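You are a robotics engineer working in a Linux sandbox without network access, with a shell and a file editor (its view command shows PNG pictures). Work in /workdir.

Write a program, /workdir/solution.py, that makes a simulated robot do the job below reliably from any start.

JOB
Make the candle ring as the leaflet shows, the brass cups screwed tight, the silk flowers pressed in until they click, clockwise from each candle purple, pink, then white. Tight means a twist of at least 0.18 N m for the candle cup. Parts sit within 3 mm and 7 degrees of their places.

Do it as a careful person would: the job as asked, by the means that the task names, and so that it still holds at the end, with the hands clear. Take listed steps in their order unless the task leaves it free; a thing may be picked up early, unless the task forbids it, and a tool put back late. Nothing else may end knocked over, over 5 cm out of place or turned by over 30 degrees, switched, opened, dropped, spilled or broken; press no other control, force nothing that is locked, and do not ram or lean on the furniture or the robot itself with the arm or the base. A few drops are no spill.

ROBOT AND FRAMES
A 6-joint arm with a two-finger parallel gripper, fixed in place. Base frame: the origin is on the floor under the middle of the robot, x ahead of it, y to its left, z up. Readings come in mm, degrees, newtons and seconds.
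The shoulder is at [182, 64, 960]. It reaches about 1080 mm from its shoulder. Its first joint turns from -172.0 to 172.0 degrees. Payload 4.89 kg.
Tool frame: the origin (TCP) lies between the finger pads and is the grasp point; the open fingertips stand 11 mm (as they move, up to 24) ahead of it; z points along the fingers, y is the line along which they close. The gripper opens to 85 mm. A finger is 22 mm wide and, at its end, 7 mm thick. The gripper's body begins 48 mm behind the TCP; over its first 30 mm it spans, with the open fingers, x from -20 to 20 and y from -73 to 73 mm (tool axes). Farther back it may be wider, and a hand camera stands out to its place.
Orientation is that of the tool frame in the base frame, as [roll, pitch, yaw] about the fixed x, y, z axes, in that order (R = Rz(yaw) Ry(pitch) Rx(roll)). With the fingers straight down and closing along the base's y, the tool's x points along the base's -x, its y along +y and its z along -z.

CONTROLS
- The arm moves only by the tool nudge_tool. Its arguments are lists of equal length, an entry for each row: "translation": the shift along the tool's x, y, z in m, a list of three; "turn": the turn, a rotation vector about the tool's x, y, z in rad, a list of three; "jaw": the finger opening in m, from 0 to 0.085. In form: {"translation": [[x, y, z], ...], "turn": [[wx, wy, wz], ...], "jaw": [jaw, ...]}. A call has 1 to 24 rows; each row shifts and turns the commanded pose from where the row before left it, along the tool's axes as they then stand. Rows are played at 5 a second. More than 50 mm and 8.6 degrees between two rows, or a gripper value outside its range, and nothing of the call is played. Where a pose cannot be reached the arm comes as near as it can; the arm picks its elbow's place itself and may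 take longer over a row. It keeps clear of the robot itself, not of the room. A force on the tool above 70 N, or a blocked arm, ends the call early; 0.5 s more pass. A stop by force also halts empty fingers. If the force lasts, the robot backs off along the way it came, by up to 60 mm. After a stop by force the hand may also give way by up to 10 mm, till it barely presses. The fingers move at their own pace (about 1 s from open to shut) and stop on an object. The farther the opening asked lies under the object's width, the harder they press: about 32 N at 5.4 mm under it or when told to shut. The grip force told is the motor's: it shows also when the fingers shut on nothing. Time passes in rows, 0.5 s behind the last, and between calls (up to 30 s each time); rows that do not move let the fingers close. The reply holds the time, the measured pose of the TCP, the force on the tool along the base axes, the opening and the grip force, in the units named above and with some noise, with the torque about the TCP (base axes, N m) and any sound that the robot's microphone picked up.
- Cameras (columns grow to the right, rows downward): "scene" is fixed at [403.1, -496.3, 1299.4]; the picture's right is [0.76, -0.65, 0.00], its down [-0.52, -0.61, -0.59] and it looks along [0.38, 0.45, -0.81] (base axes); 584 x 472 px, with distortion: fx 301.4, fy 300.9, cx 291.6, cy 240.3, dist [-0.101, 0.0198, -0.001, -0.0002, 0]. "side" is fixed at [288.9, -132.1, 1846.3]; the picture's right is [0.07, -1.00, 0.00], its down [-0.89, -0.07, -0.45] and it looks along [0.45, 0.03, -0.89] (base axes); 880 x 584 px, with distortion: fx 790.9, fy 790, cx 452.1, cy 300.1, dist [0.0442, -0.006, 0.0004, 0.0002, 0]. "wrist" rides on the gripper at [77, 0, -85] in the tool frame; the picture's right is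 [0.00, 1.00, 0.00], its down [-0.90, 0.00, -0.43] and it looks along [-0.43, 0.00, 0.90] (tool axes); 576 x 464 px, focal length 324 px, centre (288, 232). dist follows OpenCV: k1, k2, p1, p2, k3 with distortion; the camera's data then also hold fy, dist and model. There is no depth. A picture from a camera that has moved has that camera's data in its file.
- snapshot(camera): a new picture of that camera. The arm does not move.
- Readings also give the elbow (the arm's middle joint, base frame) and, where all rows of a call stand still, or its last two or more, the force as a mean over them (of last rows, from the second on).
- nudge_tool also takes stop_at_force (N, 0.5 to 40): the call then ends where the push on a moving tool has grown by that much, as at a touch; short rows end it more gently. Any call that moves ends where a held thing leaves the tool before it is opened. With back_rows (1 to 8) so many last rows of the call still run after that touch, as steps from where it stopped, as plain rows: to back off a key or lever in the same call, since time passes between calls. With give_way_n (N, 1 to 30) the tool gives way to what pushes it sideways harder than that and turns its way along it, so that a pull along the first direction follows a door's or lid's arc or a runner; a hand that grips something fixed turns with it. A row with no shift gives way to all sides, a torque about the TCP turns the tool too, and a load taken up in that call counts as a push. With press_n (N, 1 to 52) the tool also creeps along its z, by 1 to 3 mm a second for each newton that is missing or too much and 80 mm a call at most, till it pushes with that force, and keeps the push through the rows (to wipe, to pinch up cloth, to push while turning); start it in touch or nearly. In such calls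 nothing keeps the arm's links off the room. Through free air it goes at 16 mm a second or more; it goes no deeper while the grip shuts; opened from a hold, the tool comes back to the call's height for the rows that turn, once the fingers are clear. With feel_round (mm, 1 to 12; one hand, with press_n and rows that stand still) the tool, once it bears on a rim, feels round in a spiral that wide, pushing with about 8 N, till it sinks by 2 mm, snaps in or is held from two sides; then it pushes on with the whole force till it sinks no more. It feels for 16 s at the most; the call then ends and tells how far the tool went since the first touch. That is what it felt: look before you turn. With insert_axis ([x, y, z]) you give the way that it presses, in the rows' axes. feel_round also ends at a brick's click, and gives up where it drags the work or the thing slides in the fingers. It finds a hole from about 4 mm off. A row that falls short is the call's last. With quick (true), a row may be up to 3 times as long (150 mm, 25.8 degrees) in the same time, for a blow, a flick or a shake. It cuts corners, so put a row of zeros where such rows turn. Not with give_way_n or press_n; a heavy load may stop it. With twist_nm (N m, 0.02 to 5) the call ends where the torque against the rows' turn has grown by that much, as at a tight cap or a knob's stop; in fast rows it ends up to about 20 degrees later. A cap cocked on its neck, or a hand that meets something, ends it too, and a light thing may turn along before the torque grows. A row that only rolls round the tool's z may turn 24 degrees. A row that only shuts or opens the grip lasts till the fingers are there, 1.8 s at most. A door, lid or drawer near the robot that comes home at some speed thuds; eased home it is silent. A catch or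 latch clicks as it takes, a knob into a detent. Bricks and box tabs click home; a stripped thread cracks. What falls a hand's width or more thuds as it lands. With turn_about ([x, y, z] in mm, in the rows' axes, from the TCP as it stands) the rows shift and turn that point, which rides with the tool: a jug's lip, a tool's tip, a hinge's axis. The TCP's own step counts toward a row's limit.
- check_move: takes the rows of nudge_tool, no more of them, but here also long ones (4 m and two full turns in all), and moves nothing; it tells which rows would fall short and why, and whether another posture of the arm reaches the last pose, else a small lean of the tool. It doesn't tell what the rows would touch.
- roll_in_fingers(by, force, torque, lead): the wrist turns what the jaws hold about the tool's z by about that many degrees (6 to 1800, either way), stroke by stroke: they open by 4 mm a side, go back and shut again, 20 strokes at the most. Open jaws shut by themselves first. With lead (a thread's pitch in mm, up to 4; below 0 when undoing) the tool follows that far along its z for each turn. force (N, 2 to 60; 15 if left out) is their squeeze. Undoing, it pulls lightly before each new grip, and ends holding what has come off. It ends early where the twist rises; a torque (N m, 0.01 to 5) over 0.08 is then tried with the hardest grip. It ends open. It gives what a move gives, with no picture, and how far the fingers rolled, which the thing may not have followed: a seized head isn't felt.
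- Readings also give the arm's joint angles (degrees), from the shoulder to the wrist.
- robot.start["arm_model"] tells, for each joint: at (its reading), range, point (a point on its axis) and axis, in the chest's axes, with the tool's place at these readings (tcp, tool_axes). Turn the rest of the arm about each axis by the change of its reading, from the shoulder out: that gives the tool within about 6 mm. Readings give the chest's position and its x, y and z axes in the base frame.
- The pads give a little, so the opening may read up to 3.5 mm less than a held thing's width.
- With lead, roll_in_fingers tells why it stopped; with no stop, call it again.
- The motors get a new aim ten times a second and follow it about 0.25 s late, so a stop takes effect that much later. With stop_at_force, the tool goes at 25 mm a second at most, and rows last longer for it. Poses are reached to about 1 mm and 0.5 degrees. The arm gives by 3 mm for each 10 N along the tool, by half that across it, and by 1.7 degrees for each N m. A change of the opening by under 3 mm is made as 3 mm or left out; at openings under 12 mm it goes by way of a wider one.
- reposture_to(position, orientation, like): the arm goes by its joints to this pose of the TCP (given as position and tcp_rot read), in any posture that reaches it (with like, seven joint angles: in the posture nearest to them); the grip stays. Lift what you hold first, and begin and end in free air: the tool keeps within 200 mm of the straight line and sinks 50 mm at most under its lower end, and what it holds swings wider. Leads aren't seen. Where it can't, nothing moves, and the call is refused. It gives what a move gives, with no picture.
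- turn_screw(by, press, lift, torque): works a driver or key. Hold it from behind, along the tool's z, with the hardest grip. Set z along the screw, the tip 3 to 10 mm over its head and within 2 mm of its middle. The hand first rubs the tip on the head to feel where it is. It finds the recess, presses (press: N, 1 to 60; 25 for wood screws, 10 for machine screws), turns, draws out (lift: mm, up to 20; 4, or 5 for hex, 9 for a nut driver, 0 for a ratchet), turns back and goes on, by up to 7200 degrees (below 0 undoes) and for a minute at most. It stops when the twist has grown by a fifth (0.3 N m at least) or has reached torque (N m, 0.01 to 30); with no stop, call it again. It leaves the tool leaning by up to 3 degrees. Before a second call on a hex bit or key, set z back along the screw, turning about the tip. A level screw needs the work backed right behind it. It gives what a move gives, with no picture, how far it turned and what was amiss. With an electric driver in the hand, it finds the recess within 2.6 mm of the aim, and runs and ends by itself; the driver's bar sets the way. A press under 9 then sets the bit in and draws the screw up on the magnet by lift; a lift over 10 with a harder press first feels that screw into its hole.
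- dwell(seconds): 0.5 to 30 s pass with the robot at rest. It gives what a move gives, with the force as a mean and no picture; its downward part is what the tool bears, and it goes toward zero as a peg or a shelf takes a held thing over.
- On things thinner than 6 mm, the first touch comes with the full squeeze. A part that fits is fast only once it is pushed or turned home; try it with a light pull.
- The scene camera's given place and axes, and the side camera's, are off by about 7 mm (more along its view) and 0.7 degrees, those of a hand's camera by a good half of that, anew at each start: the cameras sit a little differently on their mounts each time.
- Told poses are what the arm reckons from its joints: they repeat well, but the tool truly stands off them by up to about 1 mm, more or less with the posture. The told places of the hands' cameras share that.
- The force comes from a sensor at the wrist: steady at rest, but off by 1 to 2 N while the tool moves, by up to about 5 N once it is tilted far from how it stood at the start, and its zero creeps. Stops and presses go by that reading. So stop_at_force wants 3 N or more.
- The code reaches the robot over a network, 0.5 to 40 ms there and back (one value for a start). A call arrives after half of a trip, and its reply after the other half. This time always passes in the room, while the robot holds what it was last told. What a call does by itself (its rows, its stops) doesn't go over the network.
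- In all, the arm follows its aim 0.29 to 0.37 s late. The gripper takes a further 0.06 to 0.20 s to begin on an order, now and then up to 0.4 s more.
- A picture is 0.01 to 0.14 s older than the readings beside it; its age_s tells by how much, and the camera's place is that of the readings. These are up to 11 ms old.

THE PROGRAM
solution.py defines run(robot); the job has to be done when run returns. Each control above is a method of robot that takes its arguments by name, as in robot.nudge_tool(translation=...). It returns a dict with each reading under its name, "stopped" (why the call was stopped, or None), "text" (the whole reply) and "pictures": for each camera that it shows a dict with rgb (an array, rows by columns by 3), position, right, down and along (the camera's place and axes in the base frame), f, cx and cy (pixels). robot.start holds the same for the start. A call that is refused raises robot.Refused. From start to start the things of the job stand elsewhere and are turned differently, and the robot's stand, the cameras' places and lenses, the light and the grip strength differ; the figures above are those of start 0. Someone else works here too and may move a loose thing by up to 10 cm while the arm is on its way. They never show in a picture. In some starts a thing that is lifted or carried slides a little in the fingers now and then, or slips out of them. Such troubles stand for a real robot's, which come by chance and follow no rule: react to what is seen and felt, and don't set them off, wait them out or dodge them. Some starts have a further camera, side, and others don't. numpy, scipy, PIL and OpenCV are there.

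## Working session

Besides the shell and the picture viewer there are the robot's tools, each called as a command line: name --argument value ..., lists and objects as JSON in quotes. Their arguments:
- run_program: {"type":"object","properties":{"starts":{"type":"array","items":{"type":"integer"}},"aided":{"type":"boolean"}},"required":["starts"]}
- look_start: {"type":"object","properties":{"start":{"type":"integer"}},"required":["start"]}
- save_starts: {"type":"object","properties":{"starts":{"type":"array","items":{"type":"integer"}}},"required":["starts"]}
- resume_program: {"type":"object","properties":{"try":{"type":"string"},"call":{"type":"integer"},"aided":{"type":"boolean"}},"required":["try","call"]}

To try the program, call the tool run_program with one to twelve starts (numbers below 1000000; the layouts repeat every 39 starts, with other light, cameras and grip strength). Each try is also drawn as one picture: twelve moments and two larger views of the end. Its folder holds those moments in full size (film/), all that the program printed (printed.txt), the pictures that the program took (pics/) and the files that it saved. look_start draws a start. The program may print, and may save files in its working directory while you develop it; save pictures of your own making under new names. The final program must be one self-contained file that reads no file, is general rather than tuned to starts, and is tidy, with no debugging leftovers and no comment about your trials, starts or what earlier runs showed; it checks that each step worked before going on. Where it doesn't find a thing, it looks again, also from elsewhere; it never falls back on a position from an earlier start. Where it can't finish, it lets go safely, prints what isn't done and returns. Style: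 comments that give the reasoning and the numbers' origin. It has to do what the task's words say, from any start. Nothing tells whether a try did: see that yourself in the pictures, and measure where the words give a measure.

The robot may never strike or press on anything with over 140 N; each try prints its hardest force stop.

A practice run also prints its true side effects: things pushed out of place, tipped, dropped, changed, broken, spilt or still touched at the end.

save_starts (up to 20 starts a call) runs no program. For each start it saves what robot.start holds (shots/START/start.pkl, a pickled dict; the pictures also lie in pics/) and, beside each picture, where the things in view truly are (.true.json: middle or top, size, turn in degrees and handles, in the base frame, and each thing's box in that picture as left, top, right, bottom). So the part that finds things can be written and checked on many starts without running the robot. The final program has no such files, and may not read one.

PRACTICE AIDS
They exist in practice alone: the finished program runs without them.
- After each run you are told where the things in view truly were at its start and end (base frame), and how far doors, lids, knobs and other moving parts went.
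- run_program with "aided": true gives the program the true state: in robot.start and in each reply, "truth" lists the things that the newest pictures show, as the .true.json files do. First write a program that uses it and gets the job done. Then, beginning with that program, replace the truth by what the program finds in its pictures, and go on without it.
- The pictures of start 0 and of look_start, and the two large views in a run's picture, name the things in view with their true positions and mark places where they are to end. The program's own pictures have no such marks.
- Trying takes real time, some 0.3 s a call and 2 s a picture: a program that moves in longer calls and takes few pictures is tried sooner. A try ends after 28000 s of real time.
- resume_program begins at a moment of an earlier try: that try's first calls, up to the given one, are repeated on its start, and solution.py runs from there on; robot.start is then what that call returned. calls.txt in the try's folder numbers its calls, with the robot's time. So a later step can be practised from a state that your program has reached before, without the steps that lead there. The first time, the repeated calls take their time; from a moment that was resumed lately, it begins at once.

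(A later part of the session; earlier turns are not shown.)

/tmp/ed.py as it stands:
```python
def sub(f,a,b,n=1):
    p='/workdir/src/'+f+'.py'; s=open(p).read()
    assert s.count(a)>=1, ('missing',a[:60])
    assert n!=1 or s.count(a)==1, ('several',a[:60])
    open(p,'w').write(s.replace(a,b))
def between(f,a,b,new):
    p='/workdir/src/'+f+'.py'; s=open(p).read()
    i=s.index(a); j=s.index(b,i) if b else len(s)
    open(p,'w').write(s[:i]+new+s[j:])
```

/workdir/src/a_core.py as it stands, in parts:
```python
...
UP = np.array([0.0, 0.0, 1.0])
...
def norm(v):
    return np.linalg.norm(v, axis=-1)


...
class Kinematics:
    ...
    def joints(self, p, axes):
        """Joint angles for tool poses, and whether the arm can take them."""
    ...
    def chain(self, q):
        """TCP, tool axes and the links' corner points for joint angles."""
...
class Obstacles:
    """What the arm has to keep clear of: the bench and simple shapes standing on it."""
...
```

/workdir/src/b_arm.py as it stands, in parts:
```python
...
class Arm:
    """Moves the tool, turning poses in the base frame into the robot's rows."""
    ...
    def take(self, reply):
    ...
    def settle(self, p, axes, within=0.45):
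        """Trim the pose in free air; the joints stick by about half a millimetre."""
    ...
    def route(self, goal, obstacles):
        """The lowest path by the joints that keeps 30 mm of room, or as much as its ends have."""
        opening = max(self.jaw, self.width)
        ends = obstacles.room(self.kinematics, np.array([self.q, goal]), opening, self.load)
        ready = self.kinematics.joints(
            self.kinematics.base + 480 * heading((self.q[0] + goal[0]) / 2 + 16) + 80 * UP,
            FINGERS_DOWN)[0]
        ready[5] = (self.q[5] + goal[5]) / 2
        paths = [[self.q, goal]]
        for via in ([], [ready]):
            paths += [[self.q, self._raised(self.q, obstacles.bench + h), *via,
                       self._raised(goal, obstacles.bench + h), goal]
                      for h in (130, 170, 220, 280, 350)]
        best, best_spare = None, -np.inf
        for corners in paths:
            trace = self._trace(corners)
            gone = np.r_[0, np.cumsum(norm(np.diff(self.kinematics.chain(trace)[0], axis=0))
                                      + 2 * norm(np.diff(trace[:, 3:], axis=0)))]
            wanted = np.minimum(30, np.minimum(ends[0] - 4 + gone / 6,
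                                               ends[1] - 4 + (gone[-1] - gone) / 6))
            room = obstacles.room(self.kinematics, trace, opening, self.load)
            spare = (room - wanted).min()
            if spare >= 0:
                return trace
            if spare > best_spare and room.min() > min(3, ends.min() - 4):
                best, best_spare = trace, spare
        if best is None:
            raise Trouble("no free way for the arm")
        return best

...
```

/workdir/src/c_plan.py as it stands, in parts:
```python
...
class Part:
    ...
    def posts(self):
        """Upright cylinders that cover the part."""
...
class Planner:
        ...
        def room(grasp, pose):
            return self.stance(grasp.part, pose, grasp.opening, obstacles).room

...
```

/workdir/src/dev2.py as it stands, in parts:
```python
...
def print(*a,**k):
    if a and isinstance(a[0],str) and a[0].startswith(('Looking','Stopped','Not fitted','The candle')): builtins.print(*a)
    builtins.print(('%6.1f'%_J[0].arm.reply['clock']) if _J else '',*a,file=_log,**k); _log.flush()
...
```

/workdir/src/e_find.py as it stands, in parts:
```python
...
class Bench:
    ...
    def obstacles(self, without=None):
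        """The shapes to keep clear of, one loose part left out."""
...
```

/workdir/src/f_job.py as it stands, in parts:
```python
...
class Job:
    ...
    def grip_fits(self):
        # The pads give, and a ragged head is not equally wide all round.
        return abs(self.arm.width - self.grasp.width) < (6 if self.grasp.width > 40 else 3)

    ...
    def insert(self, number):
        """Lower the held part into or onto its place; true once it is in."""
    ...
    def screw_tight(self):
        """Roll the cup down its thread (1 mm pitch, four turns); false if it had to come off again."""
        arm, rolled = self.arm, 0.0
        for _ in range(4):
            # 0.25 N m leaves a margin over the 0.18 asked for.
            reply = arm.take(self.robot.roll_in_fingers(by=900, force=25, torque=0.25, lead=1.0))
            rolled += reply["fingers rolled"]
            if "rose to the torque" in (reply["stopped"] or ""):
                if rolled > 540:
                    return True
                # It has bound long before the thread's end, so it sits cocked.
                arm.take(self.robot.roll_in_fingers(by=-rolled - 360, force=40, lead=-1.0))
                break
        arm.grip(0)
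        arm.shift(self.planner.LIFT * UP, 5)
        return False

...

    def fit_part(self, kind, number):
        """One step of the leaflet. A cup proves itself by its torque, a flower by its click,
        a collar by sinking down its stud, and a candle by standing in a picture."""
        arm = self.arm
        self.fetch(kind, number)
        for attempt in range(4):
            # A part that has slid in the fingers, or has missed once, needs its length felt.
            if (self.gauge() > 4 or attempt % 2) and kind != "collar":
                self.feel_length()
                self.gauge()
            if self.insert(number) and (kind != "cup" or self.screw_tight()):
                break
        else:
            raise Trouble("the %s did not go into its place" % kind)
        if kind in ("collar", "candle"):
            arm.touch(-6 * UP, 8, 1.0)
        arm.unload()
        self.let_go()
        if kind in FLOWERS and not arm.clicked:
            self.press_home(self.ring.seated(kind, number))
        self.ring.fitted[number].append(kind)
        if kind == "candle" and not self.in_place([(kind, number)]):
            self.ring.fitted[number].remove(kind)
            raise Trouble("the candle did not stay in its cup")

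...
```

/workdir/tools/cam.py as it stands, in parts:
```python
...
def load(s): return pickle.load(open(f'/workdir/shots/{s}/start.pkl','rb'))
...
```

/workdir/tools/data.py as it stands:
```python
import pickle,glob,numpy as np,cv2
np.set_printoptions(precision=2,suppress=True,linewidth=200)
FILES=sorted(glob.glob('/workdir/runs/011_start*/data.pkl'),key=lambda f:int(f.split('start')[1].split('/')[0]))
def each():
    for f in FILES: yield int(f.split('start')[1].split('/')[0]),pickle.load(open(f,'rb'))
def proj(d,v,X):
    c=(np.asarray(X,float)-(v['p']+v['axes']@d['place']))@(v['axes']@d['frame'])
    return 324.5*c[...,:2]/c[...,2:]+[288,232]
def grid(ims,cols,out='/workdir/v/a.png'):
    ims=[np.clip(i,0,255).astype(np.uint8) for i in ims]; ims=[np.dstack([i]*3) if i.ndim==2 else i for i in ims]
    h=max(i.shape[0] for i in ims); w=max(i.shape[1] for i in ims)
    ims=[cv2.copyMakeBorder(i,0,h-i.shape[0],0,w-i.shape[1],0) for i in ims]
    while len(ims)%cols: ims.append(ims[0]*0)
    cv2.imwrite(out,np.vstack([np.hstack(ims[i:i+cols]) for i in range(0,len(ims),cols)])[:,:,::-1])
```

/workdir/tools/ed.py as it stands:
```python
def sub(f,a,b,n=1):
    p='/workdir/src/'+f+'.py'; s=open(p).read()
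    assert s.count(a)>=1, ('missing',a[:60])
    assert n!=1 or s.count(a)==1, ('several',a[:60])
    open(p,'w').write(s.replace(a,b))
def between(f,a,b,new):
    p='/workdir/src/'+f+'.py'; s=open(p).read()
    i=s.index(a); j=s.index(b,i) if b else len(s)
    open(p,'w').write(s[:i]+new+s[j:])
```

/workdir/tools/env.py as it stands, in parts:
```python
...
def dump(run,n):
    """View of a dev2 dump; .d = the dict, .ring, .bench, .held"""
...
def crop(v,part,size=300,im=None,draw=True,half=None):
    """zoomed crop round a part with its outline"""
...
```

```bash
cd /workdir
cp -r src src_014; ls runs/014_start39/film | head -20; for s in 39 46 50 62; do echo == $s; grep -E "fit_part|Looking|press_home|insert.*False|feel_length|rolled.*stopped|thud" runs/014_start$s/log.txt | sed -E 's/ -> None//; s/reply.*w[0-9.]+ //' | cut -c1-150 | tr -s ' ' | tr '\n' ';' | sed 's/fit_part //g; s/the twist at the wrist rose to the torque asked for/T/g'; echo; done
```

```text
00_0s.png
01_38s.png
02_80s.png
03_122s.png
04_176s.png
05_256s.png
06_411s.png
07_621s.png
08_902s.png
09_1115s.png
10_1304s.png
11_1503s.png
== 39
 98.8 (collar 0) ; 124.4 ! (collar 4) a move was cut short: stopped in row 7: the held thing left the tool; the commanded pose is now the measured one; 124.4 Looking again: a move was cut short: stopped in row 7: the held thing left the tool; the commanded pose is now the measured one.; 196.2 (collar 4) ; 230.5 (collar 8) ; 411.4 ['fingers rolled: 534.0', 'strokes: 6', 'stopped: T']; 411.4 unload () [819. 42.8 814.6] F[0.1, -0.2, 0.5] M[0.03, 0.02, 0.0] w41.5 ['fingers rolled: 534.0', 'strokes: 6', 'stopped: the twist at the wri; 413.8 (cup 0) [2.0s]; 620.9 ['fingers rolled: 555.0', 'strokes: 6', 'stopped: T']; 620.9 unload () [ 808.1 -156.9 814.4] F[-0.1, -0.3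, 0.3] M[0.07, 0.0, 0.01] w42.8 ['fingers rolled: 555.0', 'strokes: 6', 'stopped: the twist at the; 623.3 (cup 4) [8.7s]; 855.1 ['fingers rolled: 530.0', 'strokes: 5', 'stopped: T']; 855.1 unload () [641.2 -47.6 813.3] F[-0.3, -0.5, 0.4] M[0.09, -0.05, 0.0] w41.5 ['fingers rolled: 530.0', 'strokes: 5', 'stopped: the twist at the w; 857.5 (cup 8) [9.1s]; 903.5 (pink 2) ; 951.5 (pink 6) ; 992.0 (pink 10) ;1040.9 (purple 1) ;1082.7 (purple 5) ;1126.8 (purple 9) ;1167.4 (white 3) ;1196.3 ['heard: thud', 'stopped in row 13: the held thing left the tool'];1196.3 ! (white 7) a move was cut short: stopped in row 13: the held thing left the tool; the commanded pose is now the measured one;1196.3 Looking again: a move was cut short: stopped in row 13: the held thing left the tool; the commanded pose is now the measured one.;1273.1 (white 7) ;1356.5 (white 11) [5.2s];1395.4 (candle 0) ;1452.9 (candle 4) ;1499.8 (candle 8) ;
== 46
 97.7 (collar 0) ; 122.6 ! (collar 4) the fingers did not close on the collar; 122.6 Looking again: the fingers did not close on the collar.; 183.5 (collar 4) ; 228.3 (collar 8) ; 309.1 ! (cup 0) the cup is not where it was; 309.1 Looking again: the cup is not where it was.; 478.4 ['fingers rolled: 541.0', 'strokes: 5', 'stopped: T']; 478.4 unload () [910.9 44.9 815. ] F[0.6, 0.2, -0.7] M[-0.02, 0.11, 0.0] w41.6 ['fingers rolled: 541.0', 'strokes: 5', 'stopped: the twist at the wr; 480.8 (cup 0) ; 487.9 ! (cup 4) no room to take the cup; 487.9 Looking again: no room to take the cup.; 734.9 ['fingers rolled: 551.0', 'strokes: 6', 'stopped: T']; 734.9 unload () [741.8 -60.9 815.2] F[0.5, 0.3, -0.7] M[-0.02, 0.1, 0.01] w41.6 ['fingers rolled: 551.0', 'strokes: 6', 'stopped: the twist at the wr; 737.3 (cup 4) [8.5s]; 816.9 ! (cup 8) the cup is not where it was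; 816.9 Looking again: the cup is not where it was.; 987.5 ['fingers rolled: 517.0', 'strokes: 5', 'stopped: T']; 987.5 unload () [733.4 138.6 814.3] F[-0.3, -0.3, -1.3] M[0.05, -0.01, -0.01] w41.6 ['fingers rolled: 517.0', 'strokes: 5', 'stopped: the twist at th; 989.9 (cup 8) ;1028.7 (pink 2) ;1074.9 (pink 6) ;1118.7 (pink 10) ;1158.1 (purple 1) ;1212.4 (purple 5) ;1252.6 (purple 9) ;1293.2 (white 3) ;1332.9 (white 7) ;1456.6 (white 11) [6.7s];1493.3 (candle 0) ;1535.9 (candle 4) ;1588.2 (candle 8) ;
== 50
 97.4 (collar 0) ; 146.0 (collar 4) ; 199.5 (collar 8) ; 356.0 ['fingers rolled: 540.0', 'strokes: 5', 'stopped: T']; 356.0 unload () [ 851.7 -167.1 814.7] F[0.0, -0.2, 1.3] M[0.01, 0.03, -0.02] w41.6 ['fingers rolled: 540.0', 'strokes: 5', 'stopped: the twist at th; 358.5 (cup 0) ; 541.7 ['fingers rolled: 544.0', 'strokes: 6', 'stopped: T']; 541.7 unload () [ 673.2 -256.2 815.4] F[0.1, 0.0, 0.9] M[-0.02, 0.03, 0.01] w41.6 ['fingers rolled: 544.0', 'strokes: 6', 'stopped: the twist at the; 544.2 (cup 4) [2.0s]; 769.5 ['fingers rolled: 544.0', 'strokes: 6', 'stopped: T']; 769.5 unload () [685.5 -57.7 815.7] F[-0.1, -0.4, 0.8] M[0.02, -0.01, -0.01] w41.6 ['fingers rolled: 544.0', 'strokes: 6', 'stopped: the twist at the; 772.0 (cup 8) [9.0s]; 809.2 (pink 2) ; 856.7 (pink 6) ; 907.0 (pink 10) ; 949.3 (purple 1) ; 995.2 (purple 5) ;1044.2 (purple 9) ;1094.3 (white 3) ;1141.5 (white 7) ;1270.8 (white 11) [6.8s];1310.1 (candle 0) ;1349.0 (candle 4) ;1391.3 (candle 8) ;
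== 62
 68.6 ! (collar 0) the collar is not where it was; 68.6 Looking again: the collar is not where it was.; 131.9 (collar 0) ; 169.0 (collar 4) ; 216.5 (collar 8) ; 405.0 ['fingers rolled: 540.0', 'strokes: 5', 'stopped: T']; 405.0 unload () [ 891.2 -148.3 815.4] F[1.0, -0.3, -0.3] M[0.04, 0.14, 0.0] w41.7 ['fingers rolled: 540.0', 'strokes: 5', 'stopped: the twist at the; 407.4 (cup 0) [2.2s]; 593.2 ['fingers rolled: 518.0', 'strokes: 6', 'stopped: T']; 593.2 unload () [ 691.6 -147.7 815.2] F[0.4, -0.4, -0.2] M[0.05, 0.06, 0.01] w41.7 ['fingers rolled: 518.0', 'strokes: 6', 'stopped: the twist at th; 595.6 (cup 4) [1.8s]; 814.4 ['fingers rolled: 725.0', 'strokes: 6', 'stopped: T']; 814.4 unload () [789.8 23.8 823.1] F[0.7, 0.0, 0.1] M[0.0, 0.09, 0.0] w41.7 ['fingers rolled: 725.0', 'strokes: 6', 'stopped: the twist at the wrist; 816.9 (cup 8) [8.3s]; 860.9 (pink 2) ; 901.0 (pink 6) ; 936.7 (pink 10) ; 979.5 (purple 1) ;1025.6 (purple 5) ;1070.4 (purple 9) ;1114.6 (white 3) ;1135.6 ! (white 7) the white is not in the fingers as meant;1135.6 Looking again: the white is not in the fingers as meant.;1200.9 ! (white 7) the fingers did not close on the white;1200.9 Looking again: the fingers did not close on the white.;1310.3 (white 7) [4.2s];1389.5 insert (11) -> False ;1402.0 feel_length () ;1427.0 (white 11) [5.2s];1463.1 (candle 0) ;1506.3 (candle 4) ;1549.8 (candle 8) ;
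```

View /workdir/runs/014_start39/film.png

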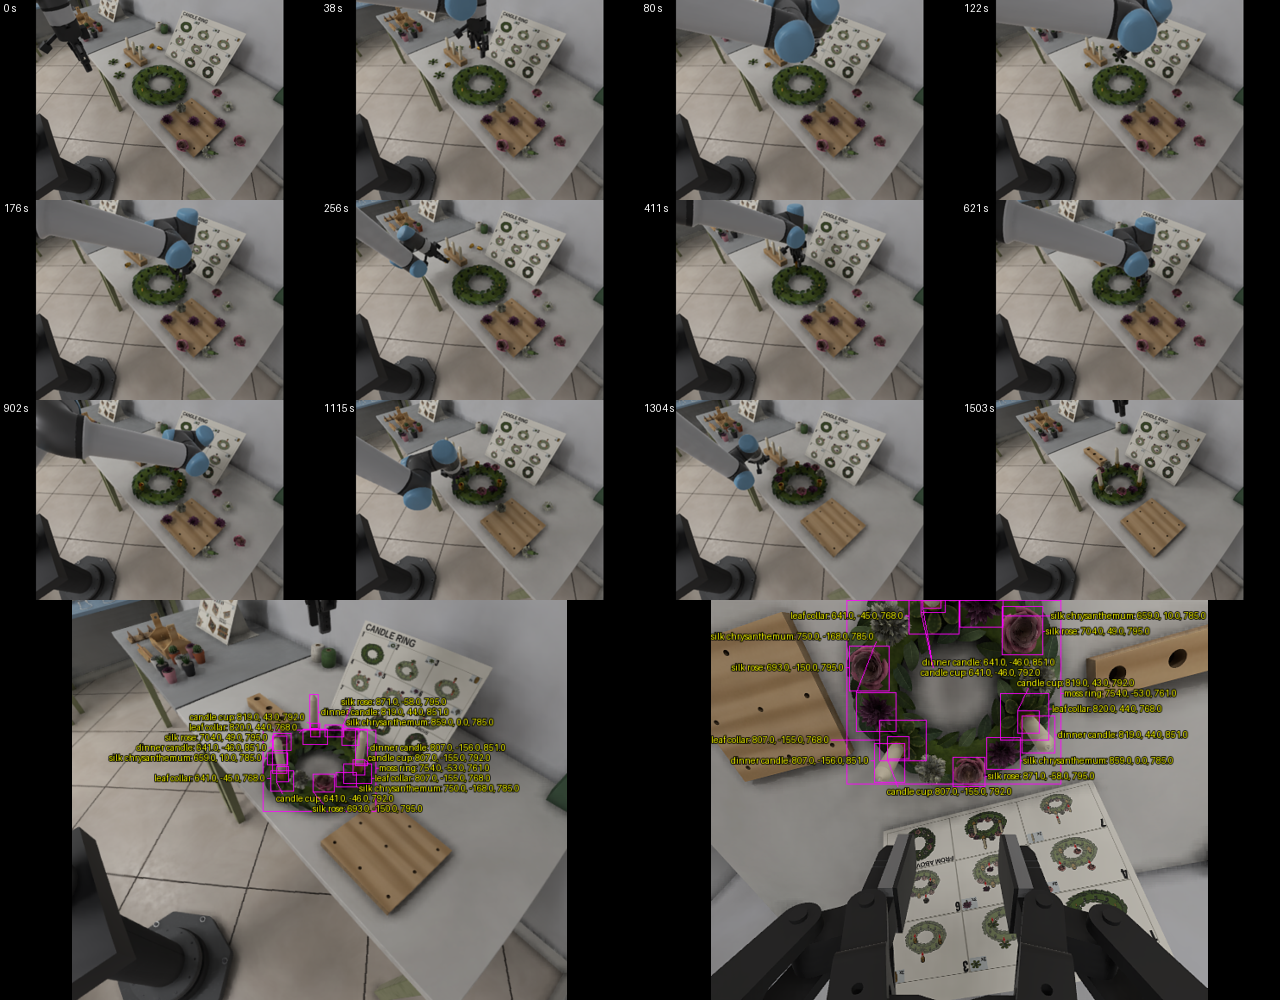

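```bash
cd /workdir && cat > tools/lg.sh <<'E'
#!/bin/bash
# lg.sh RUN T0 T1 : log lines between two times, compacted
awk -v a=$2 -v b=$3 '$1+0>=a && $1+0<=b' /workdir/runs/$1/log.txt | grep -v -E "^ *[0-9.]+ (unload|Looking)" | sed -E 's/ M\[[^]]*\]//; s/stopped in row ([0-9]+): the force on the tool changed by as much as was asked/S\1/; s/-> None//; s/the tool went since the first touch/went/; s/holders.*//; s/; the commanded pose is now the measured one//' | tr -s ' ' | cut -c1-${4:-230}
E
cat > tools/sum.sh <<'E'
#!/bin/bash
# sum.sh RUNPREFIX : anomalies per start
for d in /workdir/runs/$1_start*; do echo "== $(basename $d)"; grep -E "Looking|Stopped|Not fitted|press_home|insert.*False|feel_length|rolled.*stopped|thud|crack|screw_tight.*False" $d/log.txt | grep -v -E "unload|  ! " | sed -E 's/ -> None//; s/reply.*w[0-9.]+ //; s/, .strokes.*/]/; s/fingers rolled/r/; s/Looking again: //; s/; the commanded pose is now the measured one//; s/a move was cut short: stopped in row [0-9]+: //' | cut -c1-110 | tr -s ' ' | tr '\n' ';'; echo; done
E
chmod +x tools/*.sh; tools/lg.sh 014_start46 228 365 200; echo ....; tools/lg.sh 014_start46 481 620 200; echo ....; tools/lg.sh 014_start46 738 818 200
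```

```text
 228.3 fit_part (collar 8) 
 235.1 fit (cup [653.75 497.82 753.6 ] (V38 V39)) -> ([0.98 0.98] <cup [638.8 485.9 753.6] t90.0 y42>) 
 235.1 regrasp (<cup [638.8 485.9 753.6] t90.0 y42> <cup [911. 45. 773.6] t0.0 y0> ([706.05 275.41 739.6 ] [706.05 425.41 739.6 ] [691.05 350.41 739.6 ] [796.05 35.41 739.6 ]) ) -> (<G sl96 w28> <cup 
 243.8 recentre (<cup [638.8 485.9 753.6] t90.0 y42> (V40)) -> ([0.99] <cup [638.8 485.9 753.6] t90.0 y42>) 
 256.6 pick (<cup [638.8 485.9 753.6] t90.0 y42> <G sl96 w28>) w28.0 held <cup [23.5 -0.1 15.6] t84.2 y180> 
 259.9 hover (<cup [715. 259.8 753.6] t90.0 y120> 30 ) -> <S 60.1 [704.2 278.7 771.5] z[-0.1 0.1 -1. ]> 
 263.7 touch ([ -0. -0. -48.] 3 2.00) -> True [705.1 279. 771.4] F[0.7, 0.5, -0.2] w28.0 ['S17'] 
 267.3 put_down (<cup [715. 259.8 753.6] t90.0 y120>) -> <cup [715.9 260.2 753.4] t89.8 y120> 
 272.0 fit (cup [706.94 275.77 753.49] (V41 V42)) -> ([0.8 0.99] <cup [717.9 261.2 753.6] t90.0 y120>) 
 272.0 regrasp (<cup [717.9 261.2 753.6] t90.0 y120> <cup [911. 45. 773.6] t0.0 y0> ([706.05 275.41 739.6 ] [706.05 425.41 739.6 ] [691.05 350.41 739.6 ] [796.05 35.41 739.6 ]) ) -> (<G sl48 w28> <cup
 274.3 recentre (<cup [717.9 261.2 753.6] t90.0 y120> (V43)) -> ([0.99] <cup [718.2 260.7 753.6] t90.0 y120>) 
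 287.3 pick (<cup [717.9 261.2 753.6] t90.0 y120> <G sl48 w28>) w27.2 held <cup [17.4 0.1 35. ] t132.1 y-180> 
 292.3 hover (<cup [706. 275.4 739.6] t0.0 y0> 30 ) -> <S 19.2 [697.3 264.1 776. ] z[ 0.5 0.6 -0.7]> 
 296.3 touch ([ -0. -0. -48.] 3 2.00) -> True [696.9 263.4 775.9] F[0.9, 0.6, 1.2] w27.2 ['S17'] 
 299.9 put_down (<cup [706. 275.4 739.6] t0.0 y0>) -> <cup [705.7 274.8 739.6] t0.1 y-109> 
 306.1 fit (cup [705.66 274.74 757.57] (V44 V45)) -> ([0.97 0.98] <cup [706.2 274.2 739.6] t0.0 y0>) 
 309.1 recentre (<cup [706.2 274.2 739.6] t0.0 y0> (V46)) -> ([0.95] <cup [708.4 268. 739.6] t0.0 y0>) 
 309.1 ! pick (<cup [706.2 274.2 739.6] t0.0 y0> <G sl0 w28>) the cup is not where it was
 309.1 ! fit_part (cup 0) the cup is not where it was
 310.8 recover () 
 328.8 track (V49) -> True [796.6 40.2] 2.19 
 328.8 follow (V49) 
 328.8 survey ((V47 V48 V49 V50 V51 V52) ) -> True V53 0.75<candle [842.1 280.2 747.6] t0.0 y0> 0.71<candle [843.6 440.2 747.6] t0.0 y0> 0.70<candle [841.6 360.2 747.6] t0.0 y0> 0.96<cup [761.9 359.2 
 340.3 fit (cup [709.63 267.7 757.6 ] (V54 V55)) -> ([0.96 0.97] <cup [709.1 268.2 739.6] t0.0 y0>) 
 343.9 recentre (<cup [709.1 268.2 739.6] t0.0 y0> (V56)) -> ([0.96] <cup [709.6 268.2 739.6] t0.0 y0>) 
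 356.7 pick (<cup [709.1 268.2 739.6] t0.0 y0> <G sl0 w28>) w27.6 held <cup [-0.7 0.1 40.2] t179.6 y-34> 
 359.4 track (V57 <cup [785.8 44.5 930.4] t29.8 y-91>) -> True [796.3 40.4] 2.22 
 359.4 gauge () -> 0.43 V57 held [-0.5 0.4 40.2] ax [ 0.3 -0.2 -57.3] 
 361.7 hover (<cup [911.2 44.9 773.6] t0.0 y0> 40.00 ) -> <S 51.4 [910.9 45.1 813.8] z[-0. 0. -1.]> 
 361.7 track (V58 <cup [912.2 45.4 813.3] t0.1 y105>) -> True [796. 40.9] 2.16 
....
 487.9 fit (cup [777.13 349.7 753.6 ] (V59 V60)) -> ([0.99 0.99] <cup [761.4 359.4 753.6] t90.0 y-29>) 
 487.9 ! regrasp (<cup [761.4 359.4 753.6] t90.0 y-29> <cup [742.3 -60.8 773.6] t0.0 y0> ([705.99 320.85 739.6 ] [705.99 395.85 739.6 ] [690.99 245.85 739.6 ] [795.99 35.85 739.6 ]) ) no room to take 
 487.9 ! fit_part (cup 4) no room to take the cup
 495.2 recover () 
 513.1 track (V63) -> True [795.8 40.2] 2.27 
 513.1 follow (V63) 
 513.1 survey ((V61 V62 V63 V64 V65 V66) ) -> True V67 0.78<candle [843.3 280.2 747.6] t0.0 y0> 0.73<candle [842.8 440.2 747.6] t0.0 y0> 0.70<candle [845.3 362.7 747.6] t0.0 y0> 0.97<cup [760.2 358. 7
 525.0 fit (cup [776.34 350.16 753.6 ] (V68 V69)) -> ([0.98 0.98] <cup [761.6 359.4 753.6] t90.0 y-29>) 
 525.0 regrasp (<cup [761.6 359.4 753.6] t90.0 y-29> <cup [742.3 -61.6 773.6] t0.0 y0> ([705.84 320.16 739.6 ] [705.84 395.16 739.6 ] [690.84 245.16 739.6 ] [795.84 35.16 739.6 ]) ) -> (<G sl-138 w28>
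 541.7 recentre (<cup [761.6 359.4 753.6] t90.0 y-29> (V70)) -> ([0.99] <cup [761.3 358.9 753.6] t90.0 y-29>) 
 547.3 pick (<cup [761.6 359.4 753.6] t90.0 y-29> <G sl-138 w28>) w27.6 held <cup [-16.2 -0. 1.2] t42.2 y0> 
 556.2 hover (<cup [714.8 304.6 753.6] t90.0 y120> 30 ) -> <S 13.6 [709.8 313.2 766.4] z[-0.4 0.6 -0.7]> 
 560.1 touch ([ -0. -0. -48.] 3 2.00) -> True [710. 312.1 766.3] F[3.1, 0.8, 3.9] w27.6 ['S17'] 
 563.7 put_down (<cup [714.8 304.6 753.6] t90.0 y120>) -> <cup [715.1 303.5 753.5] t89.9 y120> 
 573.5 fit (cup [705.99 319.05 753.53] (V71 V72)) -> ([0.78 0.98] <cup [711.6 301.5 753.6] t90.0 y121>) 
 573.5 regrasp (<cup [711.6 301.5 753.6] t90.0 y121> <cup [742.3 -61.6 773.6] t0.0 y0> ([705.84 320.16 739.6 ] [705.84 395.16 739.6 ] [690.84 245.16 739.6 ] [795.84 35.16 739.6 ]) ) -> (<G sl48 w28> <
 580.4 recentre (<cup [711.6 301.5 753.6] t90.0 y121> (V73)) -> ([0.99] <cup [711.6 300.3 753.6] t90.0 y121>) 
 590.0 pick (<cup [711.6 301.5 753.6] t90.0 y121> <G sl48 w28>) w28.0 held <cup [17.7 -0. 35.3] t132.2 y180> 
 594.8 hover (<cup [705.8 320.2 739.6] t0.0 y0> 30 ) -> <S 19.9 [700.4 306.9 776.4] z[ 0.3 0.7 -0.7]> 
 598.9 touch ([ -0. -0. -48.] 3 2.00) -> True [700. 306.8 776.6] F[1.8, 1.3, 2.3] w28.0 ['S18'] 
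 602.3 put_down (<cup [705.8 320.2 739.6] t0.0 y0>) -> <cup [705.5 319.9 739.8] t0.3 y135> 
 608.1 fit (cup [705.46 319.98 757.77] (V74 V75)) -> ([0.96 0.97] <cup [705.5 319.5 739.6] t0.0 y0>) 
 610.9 recentre (<cup [705.5 319.5 739.6] t0.0 y0> (V76)) -> ([0.96] <cup [705.2 319.5 739.6] t0.0 y0>) 
....
 745.6 fit (cup [1033.34 272.66 753.6 ] (V79 V80)) -> ([0.74 0.99] <cup [1041.7 257.7 753.6] t90.0 y114>) 
 745.6 regrasp (<cup [1041.7 257.7 753.6] t90.0 y114> <cup [734.1 137.7 773.6] t0.0 y0> ([705.57 275.55 739.6 ] [720.57 350.55 739.6 ] [720.57 425.55 739.6 ] [795.57 35.55 739.6 ]) ) -> (<G sl-90 w36>
 753.9 recentre (<cup [1041.7 257.7 753.6] t90.0 y114> (V81)) -> ([0.99] <cup [1041.4 257.7 753.6] t90.0 y114>) 
 765.7 pick (<cup [1041.7 257.7 753.6] t90.0 y114> <G sl-90 w36>) w36.0 held <cup [ -0.1 -18. 18.1] t89.7 y90> 
 769.7 hover (<cup [714.6 260. 753.6] t90.0 y120> 30 ) -> <S 58.7 [705.5 275.4 771.8] z[-0. 0. -1.]> 
 773.7 touch ([ -0. -0. -48.] 3 2.00) -> True [706.1 276.1 771.6] F[0.3, 0.6, -0.8] w36.0 ['S17'] 
 777.1 put_down (<cup [714.6 260. 753.6] t90.0 y120>) -> <cup [715.2 260.6 753.5] t90.3 y120> 
 783.3 fit (cup [706.21 276.17 753.37] (V82 V83)) -> ([0.71 0.77] <cup [691. 246.7 753.6] t90.0 y121>) 
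 783.3 regrasp (<cup [691. 246.7 753.6] t90.0 y121> <cup [734.1 137.7 773.6] t0.0 y0> ([705.57 275.55 739.6 ] [720.57 350.55 739.6 ] [720.57 425.55 739.6 ] [795.57 35.55 739.6 ]) ) -> (<G sl48 w28> <c
 787.1 recentre (<cup [691. 246.7 753.6] t90.0 y121> (V84)) -> ([0.99] <cup [691. 246. 753.6] t90.0 y121>) 
 795.9 pick (<cup [691. 246.7 753.6] t90.0 y121> <G sl48 w28>) w28.0 held <cup [17.8 0. 34.8] t132.3 y-180> 
 800.6 hover (<cup [720.6 425.5 739.6] t0.0 y0> 30 ) -> <S 19.9 [724.1 412.2 776.2] z[-0.2 0.7 -0.7]> 
 804.5 touch ([ -0. -0. -48.] 3 2.00) -> True [724.3 411.9 776.3] F[1.9, 0.3, 3.7] w28.0 ['S17'] 
 808.1 put_down (<cup [720.6 425.5 739.6] t0.0 y0>) -> <cup [720.8 425.3 739.7] t0.2 y-138> 
 813.7 fit (cup [720.78 425.28 757.74] (V85 V86)) -> ([0.97 0.94] <cup [720.3 425.3 739.6] t0.0 y0>) 
 816.9 recentre (<cup [720.3 425.3 739.6] t0.0 y0> (V87)) -> ([0.96] <cup [729. 422.8 739.6] t0.0 y0>) 
 816.9 ! pick (<cup [720.3 425.3 739.6] t0.0 y0> <G sl0 w28>) the cup is not where it was
 816.9 ! fit_part (cup 8) the cup is not where it was
```

```bash
cd /workdir && tools/lg.sh 014_start62 596 817 220; echo ....; tools/lg.sh 014_start62 1115 1428 220
```

```text
 604.2 fit (cup [803.99 429.08 753.8 ] (V53 V54)) -> ([0.98 0.95] <cup [786.4 433. 753.8] t90.0 y-12>) 
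 604.2 regrasp (<cup [786.4 433. 753.8] t90.0 y-12> <cup [789.9 24.5 773.8] t0.0 y0> ([715.52 234.55 739.8 ] [715.52 159.55 739.8 ] [730.52 309.55 739.8 ] [790.52 -95.45 739.8 ]) ) -> (<G sl108 w28> <cup [715.5 216.5 753
 614.9 recentre (<cup [786.4 433. 753.8] t90.0 y-12> (V55)) -> ([0.98] <cup [786.9 433.2 753.8] t90.0 y-12>) 
 627.9 pick (<cup [786.4 433. 753.8] t90.0 y-12> <G sl108 w28>) w28.1 held <cup [22.2 -0.1 11.6] t72.3 y180> 
 632.5 hover (<cup [715.5 216.5 753.8] t90.0 y90> 30 ) -> <S 51.5 [715.5 234.2 771.6] z[ 0. 0.3 -1. ]> 
 636.7 touch ([ -0. -0. -48.] 3 2.00) -> True [716.4 234.1 771.5] F[0.9, -0.9, 0.5] w28.1 ['S18'] 
 640.3 put_down (<cup [715.5 216.5 753.8] t90.0 y90>) -> <cup [716.4 216.4 753.7] t90.1 y90> 
 645.4 fit (cup [716.31 234.44 753.7 ] (V56 V57)) -> ([0.94 0.97] <cup [714.6 216.4 753.8] t90.0 y91>) 
 645.4 regrasp (<cup [714.6 216.4 753.8] t90.0 y91> <cup [789.9 24.5 773.8] t0.0 y0> ([715.52 234.55 739.8 ] [715.52 159.55 739.8 ] [730.52 309.55 739.8 ] [790.52 -95.45 739.8 ]) ) -> (<G sl48 w28> <cup [715.5 159.5 739.
 648.5 recentre (<cup [714.6 216.4 753.8] t90.0 y91> (V58)) -> ([0.98] <cup [714.6 216.2 753.8] t90.0 y91>) 
 657.4 pick (<cup [714.6 216.4 753.8] t90.0 y91> <G sl48 w28>) w27.7 held <cup [17.7 0.1 34.8] t132.1 y-180> 
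 662.2 hover (<cup [715.5 159.5 739.8] t0.0 y0> 30 ) -> <S 19.3 [707. 148.5 776.3] z[ 0.5 0.6 -0.7]> 
 666.2 touch ([ -0. -0. -48.] 3 2.00) -> True [706.5 147.4 776.9] F[1.0, -1.3, 0.7] w27.7 ['S17'] 
 669.8 put_down (<cup [715.5 159.5 739.8] t0.0 y0>) -> <cup [715. 158.4 740.4] t0.1 y35> 
 675.4 fit (cup [715.07 158.43 758.39] (V59 V60)) -> ([0.97 0.98] <cup [715.1 158.4 739.8] t0.0 y0>) 
 678.4 recentre (<cup [715.1 158.4 739.8] t0.0 y0> (V61)) -> ([0.97] <cup [715.1 158.9 739.8] t0.0 y0>) 
 684.3 pick (<cup [715.1 158.4 739.8] t0.0 y0> <G sl0 w28>) w27.3 held <cup [ 0. 0. 39.8] t179.9 y-45> 
 687.0 track (V62 <cup [788.8 -96.6 929.5] t29.9 y75>) -> True [790.4 -90.4] -29.98 
 687.0 gauge () -> 0.57 V62 held [-0.4 0.4 39.8] ax [ -1. -0.1 -57.3] 
 689.1 hover (<cup [790.3 24.6 773.8] t0.0 y0> 40.00 ) -> <S 50.6 [790.4 23.5 813.6] z[ 0. 0. -1.]> 
 689.1 track (V63 <cup [789.9 24.5 813.5] t0.1 y-1>) -> True [791. -90.3] -29.87 
 695.1 touch ([ -0. -0. -21.] 3.50 1.50) -> True [790.1 24.1 817.6] F[-0.1, 1.8, -5.2] w27.3 ['S10'] 
 695.1 insert (8) -> True 
 751.7 reply [789.8 23.8 824.3] F[0.7, -0.9, -0.2] w41.7 ['fingers rolled: 900.0', 'strokes: 6']
 814.4 reply [789.8 23.8 823.1] F[0.7, 0.0, 0.1] w41.7 ['fingers rolled: 725.0', 'strokes: 6', 'stopped: the twist at the wrist rose to the torque asked for']
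 814.4 screw_tight () -> True 
 816.9 fit_part (cup 8) [8.3s]
....
1120.7 fit (white [ 830.49 -412.92 788.8 ] (V99 V100)) -> ([0.8 0.77] <white [ 831. -412.9 745.8] t0.0 y0>) 
1122.3 recentre (<white [ 831. -412.9 745.8] t0.0 y0> (V101)) -> ([0.6] <white [ 833. -411.4 745.8] t0.0 y0>) 
1132.2 pick (<white [ 831. -412.9 745.8] t0.0 y0> <G sl30 w52>) w47.2 held <white [21.8 -0. 46.9] t150.3 y180> 
1135.6 ! gauge () the white is not in the fingers as meant
1135.6 ! fit_part (white 7) the white is not in the fingers as meant
1141.3 hover (<white [696.4 113.3 741.5] t58.0 y60> 30 ) -> <S 28.3 [717.1 149.1 772.5] z[-0.2 -0.4 -0.9]> 
1145.7 touch ([ -0. -0. -48.] 3 2.00) -> True [716.3 148.9 768.8] F[0.8, 0.4, 0.7] w46.4 ['S20'] 
1148.5 recover () 
1165.8 track (V105) -> True [788.8 -90.1] -29.56 
1165.8 follow (V105) 
1165.8 survey ((V103 V104 V105 V106 V107 V108) ) -> True V109 0.70<candle [845.8 154.9 747.8] t0.0 y0> 0.68<candle [845.8 234.9 747.8] t0.0 y0> 0.65<candle [841.3 312.4 747.8] t0.0 y0> 0.69<white [701.9 127.6 784.9] t120
1175.6 fit (white [724.78 156.91 763.39] (V110 V111)) -> ([0.67 0.48] <white [701.7 133.4 791.5] t130.0 y43>) 
1175.6 regrasp (<white [701.7 133.4 791.5] t130.0 y43> <white [730.5 9.1 763.8] t0.0 y0> ([713.78 159.91 739.8 ] [713.78 234.91 739.8 ] [728.78 309.91 739.8 ] [788.78 -95.09 739.8 ]) ) -> (<G sl-90 w12> <white [713.8 123
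1186.1 recentre (<white [701.7 133.4 791.5] t130.0 y43> (V112)) -> ([0.39] <white [702.7 135.4 791.5] t130.0 y43>) 
1200.9 ! pick (<white [701.7 133.4 791.5] t130.0 y43> <G sl-90 w12>) the fingers did not close on the white
1200.9 ! fit_part (white 7) the fingers did not close on the white
1202.5 recover () 
1222.0 track (V115) -> True [789.6 -90.8] -29.58 
1222.0 follow (V115) 
1222.0 survey ((V113 V114 V115 V116 V117 V118) ) -> True V119 0.80<candle [842.6 314.2 747.8] t0.0 y0> 0.77<candle [844.6 234.2 747.8] t0.0 y0> 0.76<candle [844.6 154.2 747.8] t0.0 y0> 0.71<white [ 899.2 -314. 804. ] t15
1231.4 fit (white [725.59 156.22 764.02] (V120 V121)) -> ([0.71 0.63] <white [703.1 126.4 780. ] t112.5 y52>) 
1231.4 regrasp (<white [703.1 126.4 780. ] t112.5 y52> <white [731.4 8.4 763.8] t0.0 y0> ([714.59 159.22 739.8 ] [714.59 234.22 739.8 ] [729.59 309.22 739.8 ] [789.59 -95.78 739.8 ]) ) -> (<G sl-100 w52> <white [714.6 12
1241.4 recentre (<white [703.1 126.4 780. ] t112.5 y52> (V122)) -> ([0.62] <white [703.6 125.9 780. ] t112.5 y52>) 
1254.6 pick (<white [703.1 126.4 780. ] t112.5 y52> <G sl-100 w52>) w51.1 held <white [-41.7 0.1 5.7] t79.7 y-0> 
1258.2 hover (<white [714.6 122.8 741.5] t58.0 y90> 30 ) -> <S 17.1 [714.6 149.8 773.8] z[ 0. 0.7 -0.7]> 
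1261.3 touch ([ -0. -0. -48.] 3 2.00) -> True [714.4 150.1 782.8] F[0.4, -0.3, 1.4] w51.1 ['S13'] 
1264.9 put_down (<white [714.6 122.8 741.5] t58.0 y90>) -> <white [714.4 123. 750.6] t58.1 y90> 
1272.4 fit (white [714.37 159.55 773.29] (V123 V124)) -> ([0.72 0.73] <white [715.9 126.1 760. ] t85.5 y107>) 
1280.8 recentre (<white [715.9 126.1 760. ] t85.5 y107> (V125)) -> ([0.72] <white [716.2 127.8 760. ] t85.5 y107>) 
1290.7 pick (<white [715.9 126.1 760. ] t85.5 y107> <G sl30 w52>) w46.8 held <white [21.3 0.1 47.2] t150.2 y-180> 
1293.4 track (V126 <white [790.6 -84.1 929. ] t54.7 y90>) -> True [789.8 -90.9] -29.57 
1293.4 gauge () -> 1.84 V126 held [22.1 -1.2 48.2] ax [-32.6 -0.2 -47.1] 
1297.0 hover (<white [731.5 8.3 763.8] t0.0 y0> 46.00 ) -> <S 26.9 [723.4 3.7 816. ] z[ 0.5 0.3 -0.8]> 
1297.0 track (V127 <white [731.5 9. 809.2] t0.1 y158>) -> True [790.4 -90.6] -29.30 
1303.3 touch ([ -0. -0. -27.] 3.50 1.50) -> True [723.6 3.8 819.4] F[2.7, -0.1, 1.6] w46.8 ['S17'] 
1306.4 reply [724.1 4.1 817.2] F[2.6, -1.6, 1.7] w46.8 ['went: [0.9, 0.6, -1.7]', 'heard: snap', 'stopped in row 2: it sank and bears again, or is held from two sides']
1306.4 feel_for_hole (3 15) [724.1 4.1 817.2] F[2.6, -1.6, 1.7] w46.8 ['went: [0.9, 0.6, -1.7]', 'heard: snap', 'stopped in row 2: it sank and bears again, or is held from two sides'] 
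1306.4 insert (7) -> True 
1310.3 fit_part (white 7) [4.2s]
1316.9 fit (white [ 913.09 -302.28 765.05] (V128 V129)) -> ([0.73 0.73] <white [ 906.7 -324.7 797.6] t142.5 y72>) 
1316.9 regrasp (<white [ 906.7 -324.7 797.6] t142.5 y72> <white [905.4 -89.2 763.8] t0.0 y0> ([715.43 144.44 739.8 ] [715.43 219.44 739.8 ] [730.43 294.44 739.8 ] [790.43 -95.56 739.8 ]) ) -> (<G sl90 w12> <white [733.7 
1326.4 recentre (<white [ 906.7 -324.7 797.6] t142.5 y72> (V130)) -> ([0.76] <white [ 907.7 -324.2 797.6] t142.5 y72>) 
1332.3 pick (<white [ 906.7 -324.7 797.6] t142.5 y72> <G sl90 w12>) w12.5 held <white [17.2 0. 19.6] t89.8 y-180> 
1340.9 hover (<white [733.7 251. 741.5] t58.0 y-120> 30 ) -> <S 14.0 [731.6 247.4 767.3] z[-0.3 -0.5 -0.8]> 
1344.5 touch ([ -0. -0. -48.] 3 2.00) -> True [732.4 246.2 771.8] F[0.8, 0.0, 1.0] w12.5 ['S15'] 
1348.1 put_down (<white [733.7 251. 741.5] t58.0 y-120>) -> <white [734.5 249.7 746. ] t57.9 y-120> 
1354.8 fit (white [716.18 218.22 768.9 ] (V131 V132)) -> ([0.68 0.76] <white [728.1 241.7 772. ] t100.5 y-150>) 
1360.5 recentre (<white [728.1 241.7 772. ] t100.5 y-150> (V133)) -> ([0.72] <white [726.6 240.7 772. ] t100.5 y-150>) 
1369.6 pick (<white [728.1 241.7 772. ] t100.5 y-150> <G sl42 w52>) w50.3 held <white [28.8 0.1 41.4] t138.0 y-180> 
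1372.7 track (V134 <white [792.4 -89.8 931. ] t62.4 y180>) -> True [790.1 -89.9] -29.60 
1372.7 gauge () -> 0.93 V134 held [29.3 0.3 42.1] ax [-44.5 -0.9 -36.1] 
1377.1 hover (<white [905.1 -89.1 763.8] t0.0 y0> 46.00 ) -> <S 6.5 [905.3 -74.9 813.1] z[-0. -0.8 -0.6]> 
1377.1 track (V135 <white [905. -87.7 809. ] t0.2 y-8>) -> True [791.1 -89.7] -29.92 
1381.9 touch ([ -0. -0. -27.] 3.50 1.50) -> True [905.5 -74.6 828.3] F[1.5, -0.2, 1.2] w49.1 ['S9'] 
1387.9 reply [902.9 -77.4 815.7] F[0.9, -0.5, 4.0] w49.1 ['went: [-2.4, -2.7, -12.4]', 'stopped in row 2: it sank and bears again, or is held from two sides']
1387.9 feel_for_hole (3 15) [902.9 -77.4 815.7] F[0.9, -0.5, 4.0] w49.1 ['went: [-2.4, -2.7, -12.4]', 'stopped in row 2: it sank and bears again, or is held from two sides'] 
1389.5 insert (11) -> False 
1393.0 track (V136 <white [789.2 -89.4 929.7] t70.6 y-61>) -> True [789.6 -90. ] -29.56 
1393.0 gauge () -> 3.59 V136 held [29.7 3.9 41.9] ax [-42.3 -6. -38.2] 
1397.2 hover (<white [714.6 145. 739.8] t0.0 y0> 30 ) -> <S 32.5 [705.8 152.1 790. ] z[ 0.6 -0.5 -0.7]> 
1401.2 touch ([ -0. -0. -48.] 3 2.00) -> True [704.7 153.1 791.3] F[2.7, -1.0, 1.5] w49.1 ['S18'] 
1402.0 feel_length () 
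1406.7 track (V137 <white [783.2 -86.4 931.1] t67.7 y-127>) -> True [789.6 -89.7] -29.77 
1406.7 gauge () -> 1.27 V137 held [29.5 4.2 43.4] ax [-44.6 -6.4 -35.3] 
1414.3 hover (<white [904.6 -89.3 763.8] t0.0 y0> 46.00 ) -> <S 15.1 [ 902.6 -104.9 814. ] z[ 0.1 0.8 -0.6]> 
1414.3 track (V138 <white [904.8 -88.9 809.8] t0.4 y-73>) -> True [789.5 -88.8] -29.60 
1420.2 touch ([ -0. -0. -27.] 3.50 1.50) -> True [ 902.8 -103.7 819.4] F[0.2, -0.5, 1.3] w48.8 ['S14'] 
1423.2 reply [ 903.5 -102.8 815.1] F[0.7, 0.0, 2.3] w48.8 ['went: [0.3, 0.8, -1.7]', 'heard: snap', 'stopped in row 2: it sank and bears again, or is held from two sides']
1423.2 feel_for_hole (3 15) [ 903.5 -102.8 815.1] F[0.7, 0.0, 2.3] w48.8 ['went: [0.3, 0.8, -1.7]', 'heard: snap', 'stopped in row 2: it sank and bears again, or is held from two sides'] 
1423.2 insert (11) -> True 
1427.0 fit_part (white 11) [5.2s]
```

```bash
cd /workdir && cat > /tmp/a.py <<'E'
exec(open('/workdir/tools/env.py').read())
np.set_printoptions(precision=1,suppress=True,linewidth=200)
st=pickle.load(open('/workdir/shots/7/start.pkl','rb'))
class R: start=st
for run,a,b in (('014_start46',45,46),('014_start46',86,87),('014_start46',75,76)):
    va,vb=dump(run,a),dump(run,b); arm=Arm(R); K=arm.kinematics
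    arm.q=K.joints(va.p,va.axes)[0]; arm.jaw=42; arm.width=85
    ob=vb.bench.obstacles(); tr=arm.route(K.joints(vb.p,vb.axes)[0],ob)
    cup=min(vb.bench.parts,key=lambda p:norm(p.middle-vb.p)); o=Obstacles(0); o.posts=cup.posts()
    P=K.chain(tr)[0]; print(a,b,len(tr),'cup',cup.foot); print(np.c_[P,o.room(K,tr,42)][::max(1,len(tr)//10)].T)
ims=[]
for n in (44,45,46,85,86,87):
    v=dump('014_start46',n); w=dump('014_start46',46 if n<50 else 87); cup=min(w.bench.parts,key=lambda p:norm(p.middle-w.p)); ims.append(crop(v,cup,230))
grid(ims,6)
E
python /tmp/a.py; grep -n "" runs/014_start46/calls.txt | awk -F'[: ]+' '{print}' | sed -n '1,3p' | cut -c1-200;  tools/lg.sh 014_start46 98 150 200;  tools/lg.sh 014_start62 55 100 200
```

```text
45 46 38 cup [706.2 274.2 739.6]
[[653.4 657.8 661.7 665.4 669.  672.6 676.3 680.3 684.4 689.  693.9 699.1 704.8]
 [348.6 337.3 327.2 318.3 310.5 303.7 297.9 292.8 288.3 284.4 280.9 277.6 274.3]
 [799.3 794.8 791.2 788.5 786.9 786.5 787.3 789.4 792.8 797.6 803.8 811.4 820.5]
 [123.6 108.5  91.5  59.6  32.6   9.4 -10.4 -17.6 -15.9  -8.3   9.9  34.5  65.4]]
86 87 50 cup [720.3 425.3 739.6]
[[631.2 651.3 668.8 683.7 696.1 705.8 713.  717.9 720.6 721.3]
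 [440.4 446.1 449.5 450.8 450.3 448.2 444.8 440.3 435.  429.2]
 [800.3 792.3 786.  781.8 779.8 780.3 783.6 789.9 799.2 811.6]
 [123.2 105.6  72.3  34.4   6.2 -11.6 -17.9 -13.7  -3.9  34.3]]
75 76 38 cup [705.5 319.5 739.6]
[[636.6 646.  654.4 661.9 668.5 674.3 679.5 684.3 688.6 692.6 696.5 700.4 704.3]
 [378.  371.5 365.3 359.4 353.8 348.5 343.6 339.1 334.9 331.  327.3 323.9 320.5]
 [800.2 794.8 790.6 787.4 785.5 784.8 785.6 787.7 791.3 796.5 803.1 811.4 821.2]
 [123.6 110.7  99.   79.6  58.8  41.5  27.7  17.7  11.7  10.3  20.4  40.4  68.3]]
1:1 2.9 s nudge_tool
2:2 2.9 s snapshot
3:3 6.4 s nudge_tool
 106.2 fit (collar [947.34 412.51 745.6 ] (V18 V19)) -> ([0.6 0.59] <collar [946.8 412. 739.6] t0.0 y0>) 
 106.2 recentre (<collar [946.8 412. 739.6] t0.0 y0> (V18 V19)) -> ([0.6 0.58] <collar [945.7 411.9 739.6] t0.0 y0>) 
 111.3 recentre (<collar [945.7 411.9 739.6] t0.0 y0> (V20)) -> ([0.59] <collar [945. 412.7 739.6] t0.0 y0>) 
 122.6 ! pick (<collar [945.7 411.9 739.6] t0.0 y0> <G sl21 w22>) the fingers did not close on the collar
 122.6 ! fit_part (collar 4) the fingers did not close on the collar
 124.2 recover () 
 142.1 track (V23) -> True [796.2 40.3] 2.20 
 142.1 follow (V23) 
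 142.1 survey ((V21 V22 V23 V24 V25 V26) ) -> True V27 0.77<candle [843.2 280.3 747.6] t0.0 y0> 0.67<candle [845.7 362.8 747.6] t0.0 y0> 0.64<candle [842.7 440.3 747.6] t0.0 y0> 0.61<collar [683.2 355
 68.6 fit (collar [643.87 161.39 745.8 ] (V13 V14)) -> ([ 0.6 -0.43] <collar [643.9 161.4 739.8] t0.0 y0>) 
 68.6 recentre (<collar [643.9 161.4 739.8] t0.0 y0> (V13 V14)) -> ([ 0.61 -0.43] <collar [644.5 160.5 739.8] t0.0 y0>) 
 68.6 ! fit_part (collar 0) the collar is not where it was
 70.3 recover () 
 88.6 track (V17) -> True [791. -90.9] -29.65 
 88.6 follow (V17) 
 88.6 survey ((V15 V16 V17 V18 V19 V20) ) -> True V21 0.78<candle [843.5 154.1 747.8] t0.0 y0> 0.78<candle [843.5 314.1 747.8] t0.0 y0> 0.76<candle [843.5 234.1 747.8] t0.0 y0> 0.62<collar [645.5 84.6
 99.8 fit (collar [645.49 84.58 745.8 ] (V22 V23)) -> ([0.55 0.6 ] <collar [647. 84.6 739.8] t0.0 y0>) 
 99.8 recentre (<collar [647. 84.6 739.8] t0.0 y0> (V22 V23)) -> ([0.55 0.6 ] <collar [646.7 84.3 739.8] t0.0 y0>) 
```

```bash
cd /workdir && cat > /tmp/e1.py <<'E'
exec(open('/workdir/tools/ed.py').read())
sub('b_arm','''        opening = max(self.jaw, self.width)
        ends = obstacles.room(self.kinematics, np.array([self.q, goal]), opening, self.load)
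''','''        # Empty fingers go to their new opening on the way.
        openings = [self.width] + [self.jaw] * (self.load is None and abs(self.jaw - self.width) > 3)

        def room_at(q):
            return np.min([obstacles.room(self.kinematics, q, opening, self.load)
                           for opening in openings], 0)

        ends = room_at(np.array([self.q, goal]))
''')
sub('b_arm','''            room = obstacles.room(self.kinematics, trace, opening, self.load)
''','''            room = room_at(trace)
''')
sub('f_job','(6 if self.grasp.width > 40 else 3)','(9 if self.grasp.width > 40 else 3)')
between('f_job','        arm, rolled = self.arm, 0.0','            rolled += reply','''        arm, rolled = self.arm, 0.0
        p, axes = arm.p, arm.axes
        for _ in range(6):
            if rolled:
                # The open hand may have crept up the cup.
                arm.jaw = self.grasp.opening
                arm.settle(p - min(rolled / 360, 4) * UP, axes, 1.5)
            # 0.25 N m leaves a margin over the 0.18 asked for.
            reply = arm.take(self.robot.roll_in_fingers(by=600, force=25, torque=0.25, lead=1.0))
''')
E
python /tmp/e1.py; sed -n '/def route/,/def travel/p' src/b_arm.py
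```

```text
    def route(self, goal, obstacles):
        """The lowest path by the joints that keeps 30 mm of room, or as much as its ends have."""
        # Empty fingers go to their new opening on the way.
        openings = [self.width] + [self.jaw] * (self.load is None and abs(self.jaw - self.width) > 3)

        def room_at(q):
            return np.min([obstacles.room(self.kinematics, q, opening, self.load)
                           for opening in openings], 0)

        ends = room_at(np.array([self.q, goal]))
        ready = self.kinematics.joints(
            self.kinematics.base + 480 * heading((self.q[0] + goal[0]) / 2 + 16) + 80 * UP,
            FINGERS_DOWN)[0]
        ready[5] = (self.q[5] + goal[5]) / 2
        paths = [[self.q, goal]]
        for via in ([], [ready]):
            paths += [[self.q, self._raised(self.q, obstacles.bench + h), *via,
                       self._raised(goal, obstacles.bench + h), goal]
                      for h in (130, 170, 220, 280, 350)]
        best, best_spare = None, -np.inf
        for corners in paths:
            trace = self._trace(corners)
            gone = np.r_[0, np.cumsum(norm(np.diff(self.kinematics.chain(trace)[0], axis=0))
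                                      + 2 * norm(np.diff(trace[:, 3:], axis=0)))]
            wanted = np.minimum(30, np.minimum(ends[0] - 4 + gone / 6,
                                               ends[1] - 4 + (gone[-1] - gone) / 6))
            room = room_at(trace)
            spare = (room - wanted).min()
            if spare >= 0:
                return trace
            if spare > best_spare and room.min() > min(3, ends.min() - 4):
                best, best_spare = trace, spare
        if best is None:
            raise Trouble("no free way for the arm")
        return best

    def travel(self, p, axes, obstacles):
```

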